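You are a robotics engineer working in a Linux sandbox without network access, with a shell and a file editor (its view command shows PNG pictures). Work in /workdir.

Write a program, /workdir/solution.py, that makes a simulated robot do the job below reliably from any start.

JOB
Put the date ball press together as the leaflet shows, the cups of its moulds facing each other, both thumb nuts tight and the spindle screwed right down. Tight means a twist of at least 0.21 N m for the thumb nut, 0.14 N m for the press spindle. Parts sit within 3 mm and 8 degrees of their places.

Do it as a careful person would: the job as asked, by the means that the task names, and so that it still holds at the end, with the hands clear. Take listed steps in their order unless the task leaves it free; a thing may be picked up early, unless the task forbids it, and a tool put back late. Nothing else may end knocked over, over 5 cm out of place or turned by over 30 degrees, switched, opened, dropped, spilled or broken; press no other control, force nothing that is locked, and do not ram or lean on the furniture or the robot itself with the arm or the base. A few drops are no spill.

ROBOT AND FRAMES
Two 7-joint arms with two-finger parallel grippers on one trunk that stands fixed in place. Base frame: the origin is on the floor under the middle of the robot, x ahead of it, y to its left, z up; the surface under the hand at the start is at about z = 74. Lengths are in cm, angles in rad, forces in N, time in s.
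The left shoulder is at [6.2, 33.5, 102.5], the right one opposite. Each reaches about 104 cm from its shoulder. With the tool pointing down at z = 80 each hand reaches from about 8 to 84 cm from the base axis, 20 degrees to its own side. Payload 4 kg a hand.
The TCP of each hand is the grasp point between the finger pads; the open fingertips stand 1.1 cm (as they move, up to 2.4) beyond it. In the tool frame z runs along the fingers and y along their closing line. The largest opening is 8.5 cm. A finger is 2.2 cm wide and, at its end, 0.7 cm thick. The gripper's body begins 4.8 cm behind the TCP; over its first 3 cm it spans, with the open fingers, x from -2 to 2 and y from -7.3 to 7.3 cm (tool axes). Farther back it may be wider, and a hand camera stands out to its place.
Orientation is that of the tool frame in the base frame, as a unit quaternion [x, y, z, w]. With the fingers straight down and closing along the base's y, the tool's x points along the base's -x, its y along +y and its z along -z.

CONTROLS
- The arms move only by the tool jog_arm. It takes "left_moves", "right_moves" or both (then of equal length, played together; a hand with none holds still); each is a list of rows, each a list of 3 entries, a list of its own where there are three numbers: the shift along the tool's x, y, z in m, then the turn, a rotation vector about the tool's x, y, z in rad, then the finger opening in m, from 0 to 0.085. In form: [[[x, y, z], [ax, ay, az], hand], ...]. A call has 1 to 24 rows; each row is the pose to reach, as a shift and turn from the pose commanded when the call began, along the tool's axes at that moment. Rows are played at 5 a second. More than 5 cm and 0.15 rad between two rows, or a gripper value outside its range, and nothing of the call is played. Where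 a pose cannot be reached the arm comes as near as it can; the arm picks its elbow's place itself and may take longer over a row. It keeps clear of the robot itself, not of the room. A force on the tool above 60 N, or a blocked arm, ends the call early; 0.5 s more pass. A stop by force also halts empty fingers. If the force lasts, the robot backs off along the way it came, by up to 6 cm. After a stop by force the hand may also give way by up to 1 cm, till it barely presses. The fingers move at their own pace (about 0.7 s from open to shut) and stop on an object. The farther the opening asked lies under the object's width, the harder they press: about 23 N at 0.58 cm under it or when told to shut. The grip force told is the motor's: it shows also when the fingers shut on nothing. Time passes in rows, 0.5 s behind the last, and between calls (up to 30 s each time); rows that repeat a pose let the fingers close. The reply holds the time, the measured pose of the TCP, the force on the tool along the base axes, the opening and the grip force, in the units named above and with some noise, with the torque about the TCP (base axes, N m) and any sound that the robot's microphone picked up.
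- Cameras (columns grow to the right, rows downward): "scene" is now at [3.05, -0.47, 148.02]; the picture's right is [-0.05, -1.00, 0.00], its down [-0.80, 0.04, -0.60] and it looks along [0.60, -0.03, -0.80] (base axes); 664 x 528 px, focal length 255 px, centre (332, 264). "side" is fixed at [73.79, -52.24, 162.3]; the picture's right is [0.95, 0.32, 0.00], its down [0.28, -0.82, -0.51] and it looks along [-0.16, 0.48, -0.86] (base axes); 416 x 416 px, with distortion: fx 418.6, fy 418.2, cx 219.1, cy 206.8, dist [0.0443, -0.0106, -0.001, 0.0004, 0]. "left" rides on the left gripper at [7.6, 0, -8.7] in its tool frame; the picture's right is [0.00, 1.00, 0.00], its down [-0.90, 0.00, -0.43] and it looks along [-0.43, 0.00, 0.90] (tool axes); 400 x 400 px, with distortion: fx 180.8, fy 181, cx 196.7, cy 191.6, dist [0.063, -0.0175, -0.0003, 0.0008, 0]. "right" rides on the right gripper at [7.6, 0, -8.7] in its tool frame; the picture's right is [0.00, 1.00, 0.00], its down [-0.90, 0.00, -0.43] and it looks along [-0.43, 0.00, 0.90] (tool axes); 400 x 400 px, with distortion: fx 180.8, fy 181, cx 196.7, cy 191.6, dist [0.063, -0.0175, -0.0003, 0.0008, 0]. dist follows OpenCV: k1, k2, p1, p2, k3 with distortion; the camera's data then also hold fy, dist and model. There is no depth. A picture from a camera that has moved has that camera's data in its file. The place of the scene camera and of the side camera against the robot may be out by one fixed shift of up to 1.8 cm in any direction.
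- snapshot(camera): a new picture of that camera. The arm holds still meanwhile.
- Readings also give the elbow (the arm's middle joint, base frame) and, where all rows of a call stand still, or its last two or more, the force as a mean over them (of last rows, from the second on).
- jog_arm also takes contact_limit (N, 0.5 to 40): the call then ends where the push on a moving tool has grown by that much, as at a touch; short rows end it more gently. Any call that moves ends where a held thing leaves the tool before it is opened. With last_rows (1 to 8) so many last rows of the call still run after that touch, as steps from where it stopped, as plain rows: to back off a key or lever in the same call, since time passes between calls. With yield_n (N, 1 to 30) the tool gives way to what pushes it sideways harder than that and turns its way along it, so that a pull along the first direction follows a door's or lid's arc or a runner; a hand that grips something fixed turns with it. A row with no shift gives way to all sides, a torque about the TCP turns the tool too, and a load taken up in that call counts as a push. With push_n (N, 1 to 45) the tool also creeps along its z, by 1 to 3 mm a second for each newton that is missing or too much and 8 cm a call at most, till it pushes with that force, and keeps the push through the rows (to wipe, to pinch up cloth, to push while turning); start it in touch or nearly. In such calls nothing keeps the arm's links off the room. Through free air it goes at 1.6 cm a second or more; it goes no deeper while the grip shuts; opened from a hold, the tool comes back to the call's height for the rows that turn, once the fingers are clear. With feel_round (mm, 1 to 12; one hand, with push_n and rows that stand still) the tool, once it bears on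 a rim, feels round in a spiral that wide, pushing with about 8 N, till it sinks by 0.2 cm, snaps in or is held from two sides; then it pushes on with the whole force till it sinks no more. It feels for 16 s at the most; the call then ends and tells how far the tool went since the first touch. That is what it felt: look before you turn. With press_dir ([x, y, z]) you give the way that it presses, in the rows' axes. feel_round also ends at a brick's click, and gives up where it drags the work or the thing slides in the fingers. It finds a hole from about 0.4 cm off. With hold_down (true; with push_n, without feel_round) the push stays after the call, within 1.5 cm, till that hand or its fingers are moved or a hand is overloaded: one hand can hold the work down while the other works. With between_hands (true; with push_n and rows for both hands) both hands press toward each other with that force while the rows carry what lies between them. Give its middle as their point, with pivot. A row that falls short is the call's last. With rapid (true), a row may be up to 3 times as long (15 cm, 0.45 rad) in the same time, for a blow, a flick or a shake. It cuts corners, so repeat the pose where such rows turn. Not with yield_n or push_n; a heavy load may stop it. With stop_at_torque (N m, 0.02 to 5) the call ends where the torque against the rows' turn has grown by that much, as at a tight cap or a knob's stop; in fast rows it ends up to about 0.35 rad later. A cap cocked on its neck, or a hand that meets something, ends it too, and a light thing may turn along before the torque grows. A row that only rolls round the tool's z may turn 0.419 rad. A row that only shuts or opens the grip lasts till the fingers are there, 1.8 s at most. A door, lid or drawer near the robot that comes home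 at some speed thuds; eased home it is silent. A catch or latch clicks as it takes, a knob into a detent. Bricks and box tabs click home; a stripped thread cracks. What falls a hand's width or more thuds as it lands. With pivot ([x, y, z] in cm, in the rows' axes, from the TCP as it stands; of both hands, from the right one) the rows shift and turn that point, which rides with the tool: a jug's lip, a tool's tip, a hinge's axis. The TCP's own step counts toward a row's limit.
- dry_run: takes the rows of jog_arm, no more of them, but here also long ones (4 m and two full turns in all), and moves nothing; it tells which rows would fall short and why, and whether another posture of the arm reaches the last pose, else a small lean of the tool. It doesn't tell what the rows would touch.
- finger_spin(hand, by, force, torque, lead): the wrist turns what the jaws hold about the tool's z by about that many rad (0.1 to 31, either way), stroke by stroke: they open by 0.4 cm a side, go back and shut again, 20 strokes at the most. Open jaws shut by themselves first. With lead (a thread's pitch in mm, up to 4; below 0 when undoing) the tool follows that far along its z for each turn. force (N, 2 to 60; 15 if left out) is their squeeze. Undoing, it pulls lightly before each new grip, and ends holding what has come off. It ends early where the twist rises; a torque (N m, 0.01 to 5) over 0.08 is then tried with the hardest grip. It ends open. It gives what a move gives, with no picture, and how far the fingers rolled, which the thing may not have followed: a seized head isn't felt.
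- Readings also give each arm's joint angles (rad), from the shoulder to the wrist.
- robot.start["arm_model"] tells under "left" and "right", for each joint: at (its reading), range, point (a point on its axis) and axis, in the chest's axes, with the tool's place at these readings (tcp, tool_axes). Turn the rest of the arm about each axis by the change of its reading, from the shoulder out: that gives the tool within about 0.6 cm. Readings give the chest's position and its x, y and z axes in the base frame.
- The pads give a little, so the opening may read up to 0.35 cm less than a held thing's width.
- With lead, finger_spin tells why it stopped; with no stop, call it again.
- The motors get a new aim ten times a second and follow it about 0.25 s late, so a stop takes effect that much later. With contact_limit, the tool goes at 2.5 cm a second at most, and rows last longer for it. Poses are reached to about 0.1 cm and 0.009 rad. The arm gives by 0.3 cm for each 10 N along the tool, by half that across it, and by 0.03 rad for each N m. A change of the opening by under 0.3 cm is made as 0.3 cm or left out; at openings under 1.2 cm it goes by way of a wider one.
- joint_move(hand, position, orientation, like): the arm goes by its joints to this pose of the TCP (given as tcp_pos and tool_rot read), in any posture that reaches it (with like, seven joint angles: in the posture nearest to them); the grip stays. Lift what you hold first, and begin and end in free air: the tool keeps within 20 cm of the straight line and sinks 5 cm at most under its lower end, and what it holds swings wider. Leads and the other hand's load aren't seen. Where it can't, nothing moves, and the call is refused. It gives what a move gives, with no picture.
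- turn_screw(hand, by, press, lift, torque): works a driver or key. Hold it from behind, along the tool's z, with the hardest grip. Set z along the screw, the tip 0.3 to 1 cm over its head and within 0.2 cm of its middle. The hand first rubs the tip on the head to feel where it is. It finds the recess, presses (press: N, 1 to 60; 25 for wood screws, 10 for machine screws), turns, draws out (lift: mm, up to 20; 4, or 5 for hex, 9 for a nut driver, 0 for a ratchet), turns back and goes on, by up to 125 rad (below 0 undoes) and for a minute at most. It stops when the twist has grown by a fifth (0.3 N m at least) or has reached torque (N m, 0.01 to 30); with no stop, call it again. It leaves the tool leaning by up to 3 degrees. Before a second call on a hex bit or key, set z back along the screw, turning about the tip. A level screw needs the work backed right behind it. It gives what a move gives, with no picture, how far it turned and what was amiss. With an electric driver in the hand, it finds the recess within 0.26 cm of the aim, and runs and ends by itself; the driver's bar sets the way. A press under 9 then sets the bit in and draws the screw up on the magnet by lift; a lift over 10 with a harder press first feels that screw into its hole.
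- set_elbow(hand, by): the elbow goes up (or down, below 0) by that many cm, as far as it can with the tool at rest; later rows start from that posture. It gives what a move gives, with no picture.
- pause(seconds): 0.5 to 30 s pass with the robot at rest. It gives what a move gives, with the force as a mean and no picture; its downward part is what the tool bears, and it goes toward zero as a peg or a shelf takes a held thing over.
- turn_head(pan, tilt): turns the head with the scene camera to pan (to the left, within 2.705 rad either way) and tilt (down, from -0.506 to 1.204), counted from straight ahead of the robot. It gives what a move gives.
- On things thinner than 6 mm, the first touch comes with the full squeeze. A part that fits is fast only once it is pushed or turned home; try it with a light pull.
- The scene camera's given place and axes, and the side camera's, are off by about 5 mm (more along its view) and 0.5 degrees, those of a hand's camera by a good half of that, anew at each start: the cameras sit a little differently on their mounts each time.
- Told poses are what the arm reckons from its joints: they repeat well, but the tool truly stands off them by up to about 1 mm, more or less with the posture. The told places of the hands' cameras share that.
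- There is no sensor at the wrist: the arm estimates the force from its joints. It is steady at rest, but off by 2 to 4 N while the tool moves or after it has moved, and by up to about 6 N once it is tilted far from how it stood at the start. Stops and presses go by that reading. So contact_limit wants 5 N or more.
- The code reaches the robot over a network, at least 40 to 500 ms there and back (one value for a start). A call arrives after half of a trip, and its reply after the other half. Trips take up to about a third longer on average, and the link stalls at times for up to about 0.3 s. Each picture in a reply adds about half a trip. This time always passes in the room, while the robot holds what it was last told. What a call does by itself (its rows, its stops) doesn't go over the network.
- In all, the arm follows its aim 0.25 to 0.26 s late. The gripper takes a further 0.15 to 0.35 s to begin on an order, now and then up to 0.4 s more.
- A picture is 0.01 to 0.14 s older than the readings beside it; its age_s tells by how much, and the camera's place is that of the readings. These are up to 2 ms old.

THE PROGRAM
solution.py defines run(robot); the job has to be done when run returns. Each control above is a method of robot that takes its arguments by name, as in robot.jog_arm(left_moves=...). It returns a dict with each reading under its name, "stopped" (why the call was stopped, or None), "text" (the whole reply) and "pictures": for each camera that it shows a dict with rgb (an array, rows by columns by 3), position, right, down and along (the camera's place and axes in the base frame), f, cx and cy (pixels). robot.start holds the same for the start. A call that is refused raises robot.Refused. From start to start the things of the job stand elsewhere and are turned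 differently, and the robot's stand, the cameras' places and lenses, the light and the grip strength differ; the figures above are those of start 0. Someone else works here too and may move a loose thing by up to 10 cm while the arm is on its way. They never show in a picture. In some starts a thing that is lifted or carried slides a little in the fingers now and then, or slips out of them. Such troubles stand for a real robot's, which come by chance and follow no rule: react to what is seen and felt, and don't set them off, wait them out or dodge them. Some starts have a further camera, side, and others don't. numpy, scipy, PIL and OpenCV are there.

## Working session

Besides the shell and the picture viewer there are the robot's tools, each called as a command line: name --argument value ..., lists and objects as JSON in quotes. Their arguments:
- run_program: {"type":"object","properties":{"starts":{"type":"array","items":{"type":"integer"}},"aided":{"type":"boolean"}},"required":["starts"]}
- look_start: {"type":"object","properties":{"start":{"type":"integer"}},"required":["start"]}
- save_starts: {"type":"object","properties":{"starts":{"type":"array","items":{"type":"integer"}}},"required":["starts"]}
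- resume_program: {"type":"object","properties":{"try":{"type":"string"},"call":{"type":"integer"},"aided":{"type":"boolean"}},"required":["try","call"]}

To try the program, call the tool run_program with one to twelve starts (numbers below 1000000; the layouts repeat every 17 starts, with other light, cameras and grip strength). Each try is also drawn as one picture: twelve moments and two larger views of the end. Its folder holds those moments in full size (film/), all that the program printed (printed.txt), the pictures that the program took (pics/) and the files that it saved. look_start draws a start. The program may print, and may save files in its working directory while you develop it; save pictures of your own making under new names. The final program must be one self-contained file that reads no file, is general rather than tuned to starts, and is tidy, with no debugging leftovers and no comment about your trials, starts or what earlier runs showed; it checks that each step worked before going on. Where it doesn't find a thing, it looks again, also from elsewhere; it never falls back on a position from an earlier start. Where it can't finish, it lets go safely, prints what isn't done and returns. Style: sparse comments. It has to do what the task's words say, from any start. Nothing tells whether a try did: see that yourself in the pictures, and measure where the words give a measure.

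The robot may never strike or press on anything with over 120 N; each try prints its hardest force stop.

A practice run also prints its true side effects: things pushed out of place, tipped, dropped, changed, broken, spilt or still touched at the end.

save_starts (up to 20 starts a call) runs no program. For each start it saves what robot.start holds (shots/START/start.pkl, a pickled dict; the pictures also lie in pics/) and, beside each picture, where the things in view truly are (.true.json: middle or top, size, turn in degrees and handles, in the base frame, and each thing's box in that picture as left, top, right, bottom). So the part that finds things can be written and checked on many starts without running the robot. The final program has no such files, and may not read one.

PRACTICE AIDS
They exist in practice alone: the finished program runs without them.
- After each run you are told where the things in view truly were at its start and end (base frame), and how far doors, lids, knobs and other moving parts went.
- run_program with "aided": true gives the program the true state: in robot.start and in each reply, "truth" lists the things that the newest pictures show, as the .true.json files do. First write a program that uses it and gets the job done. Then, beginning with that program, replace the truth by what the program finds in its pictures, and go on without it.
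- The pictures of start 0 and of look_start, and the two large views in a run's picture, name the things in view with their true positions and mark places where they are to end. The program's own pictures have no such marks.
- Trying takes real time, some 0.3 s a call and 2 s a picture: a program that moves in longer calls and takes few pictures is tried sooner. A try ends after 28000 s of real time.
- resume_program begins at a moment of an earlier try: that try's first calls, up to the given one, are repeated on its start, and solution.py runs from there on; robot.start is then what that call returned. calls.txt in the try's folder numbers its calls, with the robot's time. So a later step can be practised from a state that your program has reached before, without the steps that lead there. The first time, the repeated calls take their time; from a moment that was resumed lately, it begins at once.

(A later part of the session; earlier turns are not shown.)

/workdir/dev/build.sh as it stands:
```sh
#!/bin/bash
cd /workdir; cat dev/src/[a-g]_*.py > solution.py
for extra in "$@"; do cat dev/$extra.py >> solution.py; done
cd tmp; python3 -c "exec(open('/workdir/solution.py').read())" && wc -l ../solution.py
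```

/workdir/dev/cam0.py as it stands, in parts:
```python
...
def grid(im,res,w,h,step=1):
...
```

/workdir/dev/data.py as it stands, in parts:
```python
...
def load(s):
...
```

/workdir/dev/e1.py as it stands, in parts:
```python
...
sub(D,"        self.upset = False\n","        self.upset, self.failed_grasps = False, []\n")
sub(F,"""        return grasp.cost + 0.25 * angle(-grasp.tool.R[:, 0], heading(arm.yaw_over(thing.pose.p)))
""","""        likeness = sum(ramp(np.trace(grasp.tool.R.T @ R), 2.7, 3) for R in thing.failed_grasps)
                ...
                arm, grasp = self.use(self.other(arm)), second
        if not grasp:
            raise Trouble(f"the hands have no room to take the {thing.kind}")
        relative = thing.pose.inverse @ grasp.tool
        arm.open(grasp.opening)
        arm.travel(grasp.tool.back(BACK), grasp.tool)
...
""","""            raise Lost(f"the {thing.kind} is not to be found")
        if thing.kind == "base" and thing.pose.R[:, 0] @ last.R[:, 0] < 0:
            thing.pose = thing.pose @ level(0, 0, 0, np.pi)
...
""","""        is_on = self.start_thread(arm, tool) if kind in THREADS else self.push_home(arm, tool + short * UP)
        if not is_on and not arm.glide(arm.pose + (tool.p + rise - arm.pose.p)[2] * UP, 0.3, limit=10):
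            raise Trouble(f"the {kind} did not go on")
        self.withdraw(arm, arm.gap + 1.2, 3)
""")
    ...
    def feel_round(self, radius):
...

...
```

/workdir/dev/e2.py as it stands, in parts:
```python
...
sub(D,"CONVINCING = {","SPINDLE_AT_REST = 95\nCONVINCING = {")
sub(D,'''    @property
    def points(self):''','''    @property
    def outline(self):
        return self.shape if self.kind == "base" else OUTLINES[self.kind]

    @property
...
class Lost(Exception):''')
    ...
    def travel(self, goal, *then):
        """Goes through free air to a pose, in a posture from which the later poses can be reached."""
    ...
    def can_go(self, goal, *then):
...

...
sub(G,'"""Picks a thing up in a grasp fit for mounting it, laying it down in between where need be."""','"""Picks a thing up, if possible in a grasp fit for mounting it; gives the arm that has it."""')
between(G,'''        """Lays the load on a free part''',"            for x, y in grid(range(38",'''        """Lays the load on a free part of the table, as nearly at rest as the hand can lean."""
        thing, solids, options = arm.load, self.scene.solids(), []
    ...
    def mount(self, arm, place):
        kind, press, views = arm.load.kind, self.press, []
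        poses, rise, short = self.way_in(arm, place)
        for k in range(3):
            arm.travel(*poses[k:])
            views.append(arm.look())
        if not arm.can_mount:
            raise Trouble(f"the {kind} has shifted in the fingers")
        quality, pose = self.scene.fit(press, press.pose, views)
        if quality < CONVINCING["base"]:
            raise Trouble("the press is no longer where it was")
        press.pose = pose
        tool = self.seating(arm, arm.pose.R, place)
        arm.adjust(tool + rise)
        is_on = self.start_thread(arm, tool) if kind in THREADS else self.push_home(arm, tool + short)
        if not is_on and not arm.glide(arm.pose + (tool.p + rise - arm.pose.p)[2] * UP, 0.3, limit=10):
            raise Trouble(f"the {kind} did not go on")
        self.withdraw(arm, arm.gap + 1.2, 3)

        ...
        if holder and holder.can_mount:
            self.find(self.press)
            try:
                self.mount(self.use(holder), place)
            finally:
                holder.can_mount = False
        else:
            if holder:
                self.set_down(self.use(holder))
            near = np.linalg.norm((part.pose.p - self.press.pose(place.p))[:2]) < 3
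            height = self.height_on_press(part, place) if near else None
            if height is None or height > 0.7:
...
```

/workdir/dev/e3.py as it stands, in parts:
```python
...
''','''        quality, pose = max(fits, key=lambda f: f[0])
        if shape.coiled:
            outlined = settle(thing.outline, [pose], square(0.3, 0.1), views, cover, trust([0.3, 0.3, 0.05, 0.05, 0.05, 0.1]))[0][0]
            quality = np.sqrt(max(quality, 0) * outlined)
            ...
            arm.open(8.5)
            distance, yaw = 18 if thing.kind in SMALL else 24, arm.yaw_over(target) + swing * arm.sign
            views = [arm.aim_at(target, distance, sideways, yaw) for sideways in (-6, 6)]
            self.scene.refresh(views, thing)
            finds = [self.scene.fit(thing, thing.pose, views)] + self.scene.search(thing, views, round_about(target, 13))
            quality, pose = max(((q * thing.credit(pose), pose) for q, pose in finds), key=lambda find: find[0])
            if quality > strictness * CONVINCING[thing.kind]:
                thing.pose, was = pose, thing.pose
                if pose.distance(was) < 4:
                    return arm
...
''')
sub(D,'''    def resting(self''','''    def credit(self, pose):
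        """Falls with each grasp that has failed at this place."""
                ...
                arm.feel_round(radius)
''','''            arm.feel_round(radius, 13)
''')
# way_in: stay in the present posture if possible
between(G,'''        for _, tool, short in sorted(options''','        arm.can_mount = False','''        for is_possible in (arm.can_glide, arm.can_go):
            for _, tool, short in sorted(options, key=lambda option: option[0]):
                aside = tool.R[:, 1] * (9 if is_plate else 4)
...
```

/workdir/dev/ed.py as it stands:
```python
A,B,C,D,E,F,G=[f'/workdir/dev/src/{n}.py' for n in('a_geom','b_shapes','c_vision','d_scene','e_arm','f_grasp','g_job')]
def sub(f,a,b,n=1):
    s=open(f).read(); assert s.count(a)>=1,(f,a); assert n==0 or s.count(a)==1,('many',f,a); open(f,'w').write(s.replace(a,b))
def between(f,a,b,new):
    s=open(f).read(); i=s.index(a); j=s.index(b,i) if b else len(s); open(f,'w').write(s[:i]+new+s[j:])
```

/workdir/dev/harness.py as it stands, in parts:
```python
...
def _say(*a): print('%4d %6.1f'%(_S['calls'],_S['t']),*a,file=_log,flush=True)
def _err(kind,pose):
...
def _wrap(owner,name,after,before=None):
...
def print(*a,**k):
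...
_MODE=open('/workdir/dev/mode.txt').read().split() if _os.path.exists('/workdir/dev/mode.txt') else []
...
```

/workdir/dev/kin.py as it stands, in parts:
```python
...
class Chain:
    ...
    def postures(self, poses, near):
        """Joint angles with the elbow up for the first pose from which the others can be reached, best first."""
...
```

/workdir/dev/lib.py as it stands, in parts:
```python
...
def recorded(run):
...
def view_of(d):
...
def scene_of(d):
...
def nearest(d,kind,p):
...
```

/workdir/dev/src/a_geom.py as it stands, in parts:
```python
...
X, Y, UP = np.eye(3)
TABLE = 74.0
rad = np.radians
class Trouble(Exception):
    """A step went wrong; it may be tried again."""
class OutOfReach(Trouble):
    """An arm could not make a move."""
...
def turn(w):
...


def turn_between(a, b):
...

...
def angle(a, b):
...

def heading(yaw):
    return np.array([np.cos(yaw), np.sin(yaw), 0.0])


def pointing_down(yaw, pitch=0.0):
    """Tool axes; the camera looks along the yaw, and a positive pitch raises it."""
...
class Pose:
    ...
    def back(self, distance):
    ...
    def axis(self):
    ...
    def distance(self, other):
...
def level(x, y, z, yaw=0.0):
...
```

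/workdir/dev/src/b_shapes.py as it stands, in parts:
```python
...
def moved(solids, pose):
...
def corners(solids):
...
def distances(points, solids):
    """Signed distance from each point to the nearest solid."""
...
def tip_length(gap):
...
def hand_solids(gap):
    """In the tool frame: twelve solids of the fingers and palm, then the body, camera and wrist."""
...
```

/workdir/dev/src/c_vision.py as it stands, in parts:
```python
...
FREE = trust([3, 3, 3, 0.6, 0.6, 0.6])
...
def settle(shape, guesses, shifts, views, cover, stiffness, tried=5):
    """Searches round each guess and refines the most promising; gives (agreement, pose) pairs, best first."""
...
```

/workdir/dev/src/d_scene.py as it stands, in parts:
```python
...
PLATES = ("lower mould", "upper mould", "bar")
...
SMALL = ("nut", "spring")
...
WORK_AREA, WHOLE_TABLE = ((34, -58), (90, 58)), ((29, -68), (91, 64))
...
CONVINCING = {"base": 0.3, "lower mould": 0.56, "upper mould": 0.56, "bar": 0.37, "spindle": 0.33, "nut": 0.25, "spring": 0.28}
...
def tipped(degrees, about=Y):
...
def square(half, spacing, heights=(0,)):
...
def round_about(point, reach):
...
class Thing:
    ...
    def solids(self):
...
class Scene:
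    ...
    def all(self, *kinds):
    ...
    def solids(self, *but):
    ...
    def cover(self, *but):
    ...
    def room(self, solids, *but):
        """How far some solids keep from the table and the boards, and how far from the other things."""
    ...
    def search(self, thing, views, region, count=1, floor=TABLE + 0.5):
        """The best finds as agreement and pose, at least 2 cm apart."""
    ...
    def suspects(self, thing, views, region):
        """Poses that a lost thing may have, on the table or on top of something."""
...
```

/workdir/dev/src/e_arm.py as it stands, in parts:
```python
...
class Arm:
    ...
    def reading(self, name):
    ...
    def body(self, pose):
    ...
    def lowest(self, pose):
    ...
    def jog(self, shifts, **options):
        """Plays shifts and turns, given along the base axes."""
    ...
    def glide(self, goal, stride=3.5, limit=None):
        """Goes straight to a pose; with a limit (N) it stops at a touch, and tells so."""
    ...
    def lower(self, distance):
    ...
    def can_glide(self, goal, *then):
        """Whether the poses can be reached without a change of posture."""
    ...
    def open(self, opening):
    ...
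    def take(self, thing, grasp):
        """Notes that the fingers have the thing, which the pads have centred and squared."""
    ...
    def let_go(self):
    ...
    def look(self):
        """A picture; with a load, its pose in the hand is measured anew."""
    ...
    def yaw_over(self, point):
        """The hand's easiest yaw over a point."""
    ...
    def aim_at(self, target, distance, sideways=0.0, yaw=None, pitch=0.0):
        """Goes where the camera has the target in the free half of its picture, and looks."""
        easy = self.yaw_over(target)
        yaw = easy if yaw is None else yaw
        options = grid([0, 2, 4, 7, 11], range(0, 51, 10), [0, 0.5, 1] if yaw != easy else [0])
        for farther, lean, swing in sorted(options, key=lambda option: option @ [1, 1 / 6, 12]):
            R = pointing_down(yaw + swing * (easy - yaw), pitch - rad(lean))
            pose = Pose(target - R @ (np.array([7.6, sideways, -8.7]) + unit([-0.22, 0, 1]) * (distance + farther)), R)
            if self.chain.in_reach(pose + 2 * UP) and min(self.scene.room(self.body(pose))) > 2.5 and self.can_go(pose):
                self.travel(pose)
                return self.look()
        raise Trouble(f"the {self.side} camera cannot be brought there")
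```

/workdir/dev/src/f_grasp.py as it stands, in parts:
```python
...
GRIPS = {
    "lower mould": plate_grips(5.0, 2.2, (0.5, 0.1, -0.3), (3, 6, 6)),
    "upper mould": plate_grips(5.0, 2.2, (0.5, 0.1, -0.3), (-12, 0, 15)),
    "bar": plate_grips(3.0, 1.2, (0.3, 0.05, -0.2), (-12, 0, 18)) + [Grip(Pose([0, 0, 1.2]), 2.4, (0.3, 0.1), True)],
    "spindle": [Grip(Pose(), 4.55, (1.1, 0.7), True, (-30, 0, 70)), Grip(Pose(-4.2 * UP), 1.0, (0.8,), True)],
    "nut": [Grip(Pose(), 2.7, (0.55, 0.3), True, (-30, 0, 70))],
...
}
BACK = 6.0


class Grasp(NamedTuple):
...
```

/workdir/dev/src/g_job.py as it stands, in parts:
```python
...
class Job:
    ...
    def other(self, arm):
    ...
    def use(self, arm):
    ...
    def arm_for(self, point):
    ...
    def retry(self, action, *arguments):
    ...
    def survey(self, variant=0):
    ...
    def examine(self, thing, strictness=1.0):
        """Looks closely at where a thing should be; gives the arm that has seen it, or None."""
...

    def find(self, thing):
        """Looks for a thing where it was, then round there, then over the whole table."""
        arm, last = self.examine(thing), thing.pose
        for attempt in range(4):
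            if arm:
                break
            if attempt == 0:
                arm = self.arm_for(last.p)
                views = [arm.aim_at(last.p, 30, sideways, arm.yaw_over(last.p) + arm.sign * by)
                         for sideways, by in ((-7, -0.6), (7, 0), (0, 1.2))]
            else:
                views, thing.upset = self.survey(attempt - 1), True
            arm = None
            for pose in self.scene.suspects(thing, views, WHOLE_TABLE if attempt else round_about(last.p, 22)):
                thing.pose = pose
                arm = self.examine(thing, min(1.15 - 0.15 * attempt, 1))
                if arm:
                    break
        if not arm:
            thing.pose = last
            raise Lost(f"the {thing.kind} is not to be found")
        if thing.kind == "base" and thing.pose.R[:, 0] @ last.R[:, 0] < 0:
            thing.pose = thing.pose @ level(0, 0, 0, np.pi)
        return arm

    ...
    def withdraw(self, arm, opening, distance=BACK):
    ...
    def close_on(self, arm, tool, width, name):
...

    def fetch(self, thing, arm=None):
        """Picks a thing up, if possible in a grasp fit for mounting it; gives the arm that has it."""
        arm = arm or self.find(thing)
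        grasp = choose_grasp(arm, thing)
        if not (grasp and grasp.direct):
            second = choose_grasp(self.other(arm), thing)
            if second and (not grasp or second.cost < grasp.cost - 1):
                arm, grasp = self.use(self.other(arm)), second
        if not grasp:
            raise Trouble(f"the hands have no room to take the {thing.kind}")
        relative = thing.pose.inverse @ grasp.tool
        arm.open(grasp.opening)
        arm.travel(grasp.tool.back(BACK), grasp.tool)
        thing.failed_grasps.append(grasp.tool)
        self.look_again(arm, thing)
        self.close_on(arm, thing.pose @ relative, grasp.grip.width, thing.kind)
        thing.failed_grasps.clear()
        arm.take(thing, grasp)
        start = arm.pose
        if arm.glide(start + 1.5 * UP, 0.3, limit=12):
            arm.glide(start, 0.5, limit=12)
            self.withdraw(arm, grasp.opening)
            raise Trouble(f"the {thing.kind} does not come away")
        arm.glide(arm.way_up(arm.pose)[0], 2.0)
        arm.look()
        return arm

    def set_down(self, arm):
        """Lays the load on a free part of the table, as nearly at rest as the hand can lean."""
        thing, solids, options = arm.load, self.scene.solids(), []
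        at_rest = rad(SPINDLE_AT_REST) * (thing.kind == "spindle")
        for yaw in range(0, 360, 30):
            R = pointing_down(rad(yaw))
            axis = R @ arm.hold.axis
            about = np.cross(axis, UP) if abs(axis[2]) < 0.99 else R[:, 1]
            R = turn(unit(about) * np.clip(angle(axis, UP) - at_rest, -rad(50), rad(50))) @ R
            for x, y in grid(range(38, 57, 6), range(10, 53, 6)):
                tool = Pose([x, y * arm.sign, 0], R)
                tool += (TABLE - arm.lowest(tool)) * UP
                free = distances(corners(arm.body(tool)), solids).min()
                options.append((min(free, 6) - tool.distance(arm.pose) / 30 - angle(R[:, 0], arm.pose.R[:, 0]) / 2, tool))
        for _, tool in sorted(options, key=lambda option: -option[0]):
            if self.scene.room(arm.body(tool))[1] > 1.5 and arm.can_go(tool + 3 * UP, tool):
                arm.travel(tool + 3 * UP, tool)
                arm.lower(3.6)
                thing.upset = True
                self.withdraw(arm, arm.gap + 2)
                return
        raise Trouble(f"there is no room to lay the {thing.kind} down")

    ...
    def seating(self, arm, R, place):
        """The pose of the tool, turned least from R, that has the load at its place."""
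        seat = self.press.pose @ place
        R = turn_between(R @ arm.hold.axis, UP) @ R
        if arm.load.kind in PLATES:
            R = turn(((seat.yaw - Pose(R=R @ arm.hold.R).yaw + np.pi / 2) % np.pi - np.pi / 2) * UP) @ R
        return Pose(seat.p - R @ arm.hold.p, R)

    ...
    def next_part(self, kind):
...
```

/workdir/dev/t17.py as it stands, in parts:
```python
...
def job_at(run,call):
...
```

```bash
cd /workdir/dev && cat > e4.py <<'E'
from ed import *
# which side is up
sub(D,'''        if shape.coiled:
            outlined''','''        if thing.upset and thing.kind in PLATES:
            # Of the two sides, the one that explains more edges is up.
            over = settle(shape, [pose @ Pose(R=tipped(180, X))], square(0.3, 0.15), views, cover, FREE * 9)[0]
            quality, pose = max((quality, pose), over,
                                key=lambda f: f[0] * sum(view.outline(shape, f[1], cover)[3].sum() for view in views) ** 0.4)
        if shape.coiled:
            outlined''')
# preferred yaw of a grasp
sub(F,'heading(arm.yaw_over(thing.pose.p)))','heading(arm.yaw_over(thing.pose.p) + arm.sign))')
# unreachable suspects
sub(E,'raise Trouble(f"the {self.side} camera cannot be brought there")','raise OutOfReach(f"the {self.side} camera cannot be brought there")')
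sub(G,'''            views = [arm.aim_at(target, distance, sideways, yaw) for sideways in (-6, 6)]
''','''            try:
                views = [arm.aim_at(target, distance, sideways, yaw) for sideways in (-6, 6)]
            except OutOfReach:
                break
''')
between(G,'''        arm, last = self.examine(thing), thing.pose''','''        if thing.kind == "base" and''','''        last = thing.pose
        arm = self.examine(thing) or self.look_round(thing)
        for variant in range(3):
            if not arm:
                thing.upset = True
                arm = self.follow_up(thing, self.survey(variant), WHOLE_TABLE, 1 - 0.15 * variant)
        if not arm:
            thing.pose = last
            raise Lost(f"the {thing.kind} is not to be found")
''')
sub(G,'''    def find(self''','''    def follow_up(self, thing, views, region, strictness=1.0):
        for thing.pose in self.scene.suspects(thing, views, region):
            arm = self.examine(thing, strictness)
            if arm:
                return arm
        return None

    def look_round(self, thing):
        place, views = thing.pose.p, []
        arm = self.arm_for(place)
        for sideways, swing in (-7, -0.6), (7, 0), (0, 1.2):
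            with suppress(OutOfReach):
                views.append(arm.aim_at(place, 30, sideways, arm.yaw_over(place) + arm.sign * swing))
        return views and self.follow_up(thing, views, round_about(place, 22))

    def find(self''')
# the press is looked for only when it has moved
sub(G,'''        if quality < CONVINCING["base"]:
            raise Trouble("the press is no longer where it was")''','''        if quality < CONVINCING["base"]:
            self.find(press)
            raise Trouble("the press is no longer where it was")''')
sub(G,'''            self.find(self.press)
            try:
                self.mount''','''            try:
                self.mount''')
sub(G,'''        if not is_on and not arm.glide(arm.pose + (tool.p + rise - arm.pose.p)[2] * UP, 0.3, limit=10):
''','''        if not is_on and not arm.glide(arm.pose + (tool.p + rise - arm.pose.p)[2] * UP, 0.3, limit=10):
            arm.look()
''')
sub(G,'''            arm.feel_round(radius, 13)
            bearing = arm.pose
''','''            arm.feel_round(radius, 13)
            bearing = arm.pose
            if abs(arm.gap - arm.held_gap) > 0.35:
                return False
''')
# setting down
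between(G,'''            for x, y in grid(range(38''','''        raise Trouble(f"there is no room to lay''','''            for x, y in grid(range(41, 57, 5), range(10, 53, 6)):
                tool = Pose([x, y * arm.sign, 0], R)
                tool += (TABLE - arm.lowest(tool)) * UP
                free = distances(corners(arm.body(tool)), solids).min()
                options.append((min(free, 5) - tool.distance(arm.pose) / 30 - angle(R[:, 0], arm.pose.R[:, 0]) / 2, tool))
        tools = [tool for _, tool in sorted(options, key=lambda option: -option[0])]
        for is_possible, count in (arm.can_glide, 50), (arm.can_go, len(tools)):
            for tool in tools[:count]:
                if self.scene.room(arm.body(tool))[1] > 1.5 and is_possible(tool + 3 * UP, tool):
                    arm.travel(tool + 3 * UP, tool)
                    arm.lower(3.6)
                    thing.upset = True
                    return self.withdraw(arm, arm.gap + 2)
''')
# sliding free
sub(G,'''        if not grasp:
            raise Trouble(f"the hands have no room to take the {thing.kind}")
''','''        if not grasp:
            self.slide_free(arm, thing)
            raise Trouble(f"the fingers had no room to take the {thing.kind}")
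''')
sub(G,'''    def fetch(self''','''    def slide_free(self, arm, thing):
        """Drags a hemmed-in thing a little way under the fingertips."""
        for tool, way in ways_to_drag(arm, thing):
            if arm.can_go(tool.back(BACK), tool, tool + DRAG * way):
                arm.open(DRAG_GAP)
                arm.travel(tool.back(BACK), tool, tool + DRAG * way)
                arm.glide(tool.back(1.5), 1.5, limit=7)
                if arm.lower(2.2):
                    arm.jog(np.outer(np.linspace(0, DRAG, 16), [*way, 0, 0, 0]), push_n=7)
                    thing.pose, thing.upset = thing.pose + DRAG / 2 * way, True
                return self.withdraw(arm, DRAG_GAP)

    def fetch(self''')
sub(F,'BACK = 6.0\n','BACK, DRAG, DRAG_GAP = 6.0, 4.0, 1.3\n')
open(F,'a').write('''

def ways_to_drag(arm, thing):
    """Poses of the tool on top of a thing, each with a direction that leads away from its neighbours; best first."""
    points, others, options = thing.points, arm.scene.solids(thing), []
    low, high = points[:, 2].min() + 0.3, points[:, 2].max()
    others = others[corners(others).reshape(len(others), -1, 3)[..., 2].max(1) > low]
    crown = np.r_[points[points[:, 2] > high - 0.3, :2].mean(0), high + tip_length(DRAG_GAP)]
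    for yaw, askew, ahead in grid(range(0, 360, 15), (90, -90, 0, 180), (0, 0.6)):
        way = heading(rad(yaw))
        tool = Pose(crown + ahead * way, pointing_down(rad(yaw + askew)))
        gaps = [distances(points + share * DRAG * way, others).min() for share in (0, 0.25, 0.5, 1)]
        if min(gaps[1:]) > min(gaps[0], 0.3) and all(
                min(arm.scene.room(moved(hand_solids(DRAG_GAP), tool + share * DRAG * way), thing)) > 0.1 for share in (0, 0.5, 1)):
            options.append((min(gaps[-1], 3) + gaps[1] + (abs(askew) == 90) - ahead, tool, way))
    return [option[1:] for option in sorted(options, key=lambda option: -option[0])]
''')
E
python e4.py && ./build.sh harness && cat > t30.py <<'E'
from t17 import *
for run,c,k in(('026_start44',424,'nut'),('026_start48',181,'spring')):
    j=job_at(run,c); t=j.next_part(k); a=j.arms[1]; t0=time.time(); W=ways_to_drag(a,t); print(run,len(W),time.time()-t0,t.pose.p)
    for tool,way in W[:4]: print(tool.p,way,round(np.degrees(tool.yaw)+180),a.can_go(tool.back(BACK),tool))
for run,c,k in(('026_start38',146,'lower mould'),('026_start38',122,'lower mould'),('026_start38',176,'lower mould'),('026_start41',136,'lower mould'),('026_start41',116,'lower mould'),('026_start35',346,'bar')):
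    R=[d for d in recorded(run) if d['call']<=c and not d['load']][-2:]; views=[view_of(d) for d in R]; sc=scene_of(R[1]); t=sc.all(k)[0]; t.upset=True
    o=nearest(R[1],k,t.pose.p)
    for q,p in sc.search(t,views,round_about(np.array(o['centre']),13)):
        f=p@Pose(R=tipped(180,X)); cover=sc.cover(t); q2,f=settle(t.shape,[f],square(.3,.15),views,cover,FREE*9)[0]
        w=[sum(v.outline(t.shape,x,cover)[3].sum() for v in views)**.4 for x in(p,f)]
        print(run,c,'q %.2f other %.2f  weighted %.2f'%(q,q2,q2*w[1]/w[0]),p.axis,o['tilt'])
E
python t30.py
```

```text
1846 ../solution.py
026_start44 0 0.3727550506591797 [ 59.43 -25.79  75.49]
026_start48 96 0.613792896270752 [ 46.29 -19.51  74.88]
[ 46.29 -19.51  78.19] [-0.71  0.71  0.  ] 225 True
[ 46.29 -19.51  78.19] [-0.71  0.71  0.  ] 45 True
[ 46.29 -19.51  78.19] [-0.5   0.87  0.  ] 210 True
[ 46.29 -19.51  78.19] [-0.5   0.87  0.  ] 30 True
026_start38 146 q 0.94 other 0.94  weighted 0.69 [-0.01  0.01  1.  ] 0
026_start38 122 q 0.73 other 0.76  weighted 0.76 [ 0.14 -0.99 -0.01] 90
026_start38 176 q 0.94 other 0.88  weighted 0.64 [ 0. -0.  1.] 0
026_start41 136 q 0.77 other 0.72  weighted 0.72 [-0.17  0.98 -0.  ] 90
026_start41 116 q 0.97 other 0.96  weighted 0.70 [-0.09 -0.    1.  ] 5
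026_start35 346 q 0.71 other 0.71  weighted 0.68 [-0.1   0.99 -0.02] 90
```

```bash
cd /workdir/dev && cat > t31.py <<'E'
from t17 import *
j=job_at('026_start44',424); thing=j.next_part('nut'); arm=j.arms[1]
print([(t.kind,t.pose.p,t.pose.axis) for t in j.scene.things if t.pose.p[1]<-5])
points, others = thing.points, arm.scene.solids(thing)
low, high = points[:, 2].min() + 0.3, points[:, 2].max()
others = others[corners(others).reshape(len(others), -1, 3)[..., 2].max(1) > low]
crown = np.r_[points[points[:, 2] > high - 0.3, :2].mean(0), high + tip_length(DRAG_GAP)]; print(crown,low,high)
for yaw in range(0,360,30):
    way=heading(rad(yaw)); print(yaw,np.array([distances(points + share * DRAG * way, others).min() for share in (0, 0.25, 0.5, 1)]),
      [np.array(arm.scene.room(moved(hand_solids(DRAG_GAP), Pose(crown+.6*way,pointing_down(rad(yaw+a)))), thing)) for a in (90,0)])
E
python t31.py
```

```text
[('spindle', array([ 57.81, -21.61,  77.32]), array([-0.6 ,  0.79, -0.1 ])), ('nut', array([ 62.49, -19.4 ,  75.99]), array([0., 0., 1.])), ('peg board', array([ 59.66, -24.29,  73.95]), array([0., 0., 1.])), ('nut', array([ 59.43, -25.79,  75.49]), array([ 0.,  0., -1.]))]
[ 59.43 -25.79  78.94] 75.29012181133119 76.49017334658511
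0 [0.8  0.73 0.79 1.44] [array([ 1.53, -0.63]), array([ 1.53, -0.4 ])]
30 [0.8  0.69 0.73 1.62] [array([ 1.53, -0.12]), array([ 1.53, -0.54])]
60 [0.8  0.64 0.61 0.32] [array([ 1.53, -0.28]), array([ 1.53, -0.53])]
90 [ 0.8   0.61  0.41 -0.69] [array([ 1.53, -0.31]), array([ 1.53, -0.48])]
120 [ 0.8   0.67  0.09 -0.68] [array([ 1.53, -0.22]), array([ 1.53, -0.44])]
150 [ 0.8   0.92  0.27 -0.32] [array([ 1.53, -0.13]), array([ 1.53, -0.4 ])]
180 [0.8  1.21 1.08 0.61] [array([ 1.53, -0.33]), array([ 1.53, -0.14])]
210 [0.8  1.39 1.99 2.18] [array([ 1.53, -0.19]), array([1.53, 0.06])]
240 [0.8  1.37 1.96 3.49] [array([ 1.53, -0.23]), array([ 1.53, -0.22])]
270 [0.8  1.18 1.65 2.75] [array([ 1.53, -0.21]), array([ 1.53, -0.44])]
300 [0.8  0.94 1.08 2.02] [array([ 1.53, -0.18]), array([ 1.53, -0.53])]
330 [0.8  0.8  0.85 1.57] [array([ 1.53, -0.56]), array([ 1.53, -0.44])]
```

```bash
cd /workdir/dev && cat > e5.py <<'E'
from ed import *
sub(F,'(90, -90, 0, 180), (0, 0.6))','(90, -90, 0, 180), (0, 0.6, 1.1))')
sub(D,'''    def credit(self''','''    @property
    def is_on_edge(self):
        return self.kind in PLATES and abs(self.pose.axis[2]) < 0.5

    def credit(self''')
between(G,'''            distance, yaw = 18 if''','''            try:
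                views = [arm.aim_at(target''','''            distance, yaw, spread = 18 if thing.kind in SMALL else 24, arm.yaw_over(target) + swing * arm.sign, 6
            on_edge = thing.is_on_edge
            if on_edge:
                yaw, spread = yaw + wrapped(thing.pose.yaw - yaw - arm.sign) + arm.sign, 14
''')
sub(G,'for sideways in (-6, 6)]\n            except','for sideways in (-spread, spread)]\n            except')
sub(G,'if pose.distance(was) < 4:','if pose.distance(was) < 4 and on_edge >= thing.is_on_edge:')
sub(A,'''def heading(''','''def wrapped(yaw):
    """The least turn that has the same effect on a thing whose two ends are alike."""
    return (yaw + np.pi / 2) % np.pi - np.pi / 2


def heading(''')
sub(G,'turn(((seat.yaw - Pose(R=R @ arm.hold.R).yaw + np.pi / 2) % np.pi - np.pi / 2) * UP)','turn(wrapped(seat.yaw - Pose(R=R @ arm.hold.R).yaw) * UP)')
sub(G,'''    def set_down(self''','''    def turn_over(self, giver):
        """Passes a plate to the other hand, which takes it from the opposite side; gives that arm."""
        taker, plate, width = self.other(giver), giver.load, giver.held_gap
        for arm in taker, giver:
            meeting = Pose([48, 0, 108], pointing_down(arm.sign * np.pi / 2, np.pi / 2))
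            arm.travel(meeting.back(14), meeting)
        giver.glide(meeting, 2.0)
        giver.look()
        carried = giver.carried
        R = turn_between(-meeting.axis, carried.axis * -np.sign(carried.axis @ meeting.axis)) @ tipped(180, UP) @ meeting.R
        tool = Pose(carried.p + R @ [3.3, 0, 0.9 - tip_length(width)], R)
        taker.open(width + 2.4)
        taker.glide(tool.back(BACK), 2.0)
        self.close_on(taker, tool, width, plate.kind)
        self.withdraw(giver, width + 2.4, 12)
        taker.take(plate, Grasp(0.0, tool, GRIPS[plate.kind][0], False))
        return self.use(taker)

    def set_down(self''')
sub(G,'''            if holder:
                self.set_down(self.use(holder))
''','''            if holder:
                is_upside_down = part.kind in PLATES and holder.hold.axis[2] > 0.5
                self.set_down(self.turn_over(holder) if is_upside_down else self.use(holder))
''')
E
python e5.py && cat >> harness.py <<'E'
if _MODE[:1]==['flip']:
    _rng=np.random.default_rng(int(_time.time()*1e3)%2**31)
    class _Held(Exception): pass
    def _mount(j,arm,place):
        arm.look(); _say('HELD',_err(arm.load.kind,arm.carried)); raise _Held()
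    def _hold(j,thing):
        try: j.retry(j.add,thing,level(0,0,2.9))
        except _Held: pass
        arm=next(a for a in j.arms if a.load); arm.can_mount=False; return arm
    def _work(j):
        j.retry(j.get_ready)
        for kind in [PLATES[k] for k in (0,2,1)]:
            thing=j.scene.all(kind)[0]; how=_rng.choice(['over','edge']); arm=_hold(j,thing); _say('SCENARIO',kind,how)
            try:
                if how=='over':
                    arm=j.turn_over(arm); true=arm.hold; arm.hold=true@Pose(R=tipped(180,X)); j.set_down(arm)
                else:
                    R=pointing_down(arm.sign*.2)@tipped(-arm.sign*85,X)@turn(_rng.integers(2)*np.pi*UP); R=tipped(-arm.sign*85,X)@pointing_down(arm.sign*(.1+_rng.integers(2)*3))
                    tool=Pose([42,22*arm.sign,0],R); tool+=(TABLE+.6-arm.lowest(tool))*UP
                    arm.travel(tool+4*UP,tool); arm.glide(tool,1.0); arm.let_go(); arm.open(arm.gap+.6); arm.glide(arm.pose.back(8),3.0); thing.upset=True
            except Trouble: _say('SCENARIO FAILED')
            j.set_down(_hold(j,thing))
    Job.mount=_mount; Job.work=_work; Job.height_on_press=lambda *a:None
    _wrap(Job,'turn_over',lambda r,j,a:_say(' turned over, gap',r.gap,'F',r.reading('ft_force')))
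E
echo flip > mode.txt; ./build.sh harness; cat > t32.py <<'E'
from t17 import *
j=job_at('026_start44',424); t=j.next_part('nut'); a=j.arms[1]; W=ways_to_drag(a,t); print(len(W),[(x.p,w) for x,w in W[:2]])
for arm in j.arms:
    m=Pose([48, 0, 108], pointing_down(arm.sign * np.pi / 2, np.pi / 2)); print(m.axis,m.R[:,0],arm.can_go(m.back(14),m),arm.can_glide(m.back(14),m),arm.chain.postures([m.back(14),m],arm.joints,.15)[:1])
    for k in 0,3:
        tool=Pose([42,22*arm.sign,80],tipped(-arm.sign*85,X)@pointing_down(arm.sign*(.1+k))); print(tool.axis,arm.can_go(tool+4*UP,tool))
E
python t32.py
```

```text
1901 ../solution.py
4 [(array([ 58.65, -26.57,  78.94]), array([-0.71, -0.71,  0.  ])), (array([ 58.65, -26.57,  78.94]), array([-0.71, -0.71,  0.  ]))]
[-0. -1. -0.] [-0. -0.  1.] True True [array([-0.67,  0.8 , -0.6 ,  1.87, -1.15,  1.36,  2.48])]
[ 0.   -1.   -0.09] True
[ 0.   -1.   -0.09] True
[-0.  1. -0.] [-0.  0.  1.] True True [array([-0.67,  0.8 , -0.6 ,  1.87, -1.15,  1.36,  2.48])]
[ 0.    1.   -0.09] True
[ 0.    1.   -0.09] True
```

```bash
cd /workdir; ls; ls dev dev/src; cat dev/mode.txt; wc -l dev/src/*; ls runs | tail -30
```

```text
dev
pics
runs
shots
solution.py
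start0
tmp
dev:
base0.py
base1.py
base2.py
build.sh
cam0.py
data.py
e1.py
e10.py
e11.py
e12.py
e13.py
e14.py
e15.py
e2.py
e3.py
e4.py
e5.py
e6.py
e7.py
e8.py
e9.py
ed.py
g1.py
harness.py
kin.py
lib.py
mode.txt
mont.py
old_gather_solution.py
sets.py
show.sh
src
sum.sh
t0.py
t1.py
t10.py
t11.py
t12.py
t13.py
t14.py
t15.py
t16.py
t17.py
t18.py
t19.py
t2.py
t20.py
t21.py
t22.py
t23.py
t24.py
t25.py
t26.py
t27.py
t28.py
t29.py
t3.py
t30.py
t31.py
t32.py
t4.py
t5.py
t6.py
t7.py
t8.py
t9.py

dev/src:
a_geom.py
b_shapes.py
c_vision.py
d_scene.py
e_arm.py
f_grasp.py
g_job.py
flip
  122 dev/src/a_geom.py
  222 dev/src/b_shapes.py
  321 dev/src/c_vision.py
  199 dev/src/d_scene.py
  337 dev/src/e_arm.py
   97 dev/src/f_grasp.py
  468 dev/src/g_job.py
 1766 total
024_start40
024_start41
024_start44
024_start47
024_start48
024_start50
025_start36
025_start37
025_start39
025_start40
025_start41
025_start42
025_start43
025_start44
025_start45
025_start46
025_start47
025_start49
026_start34
026_start35
026_start36
026_start37
026_start38
026_start41
026_start42
026_start43
026_start44
026_start46
026_start48
026_start50
```

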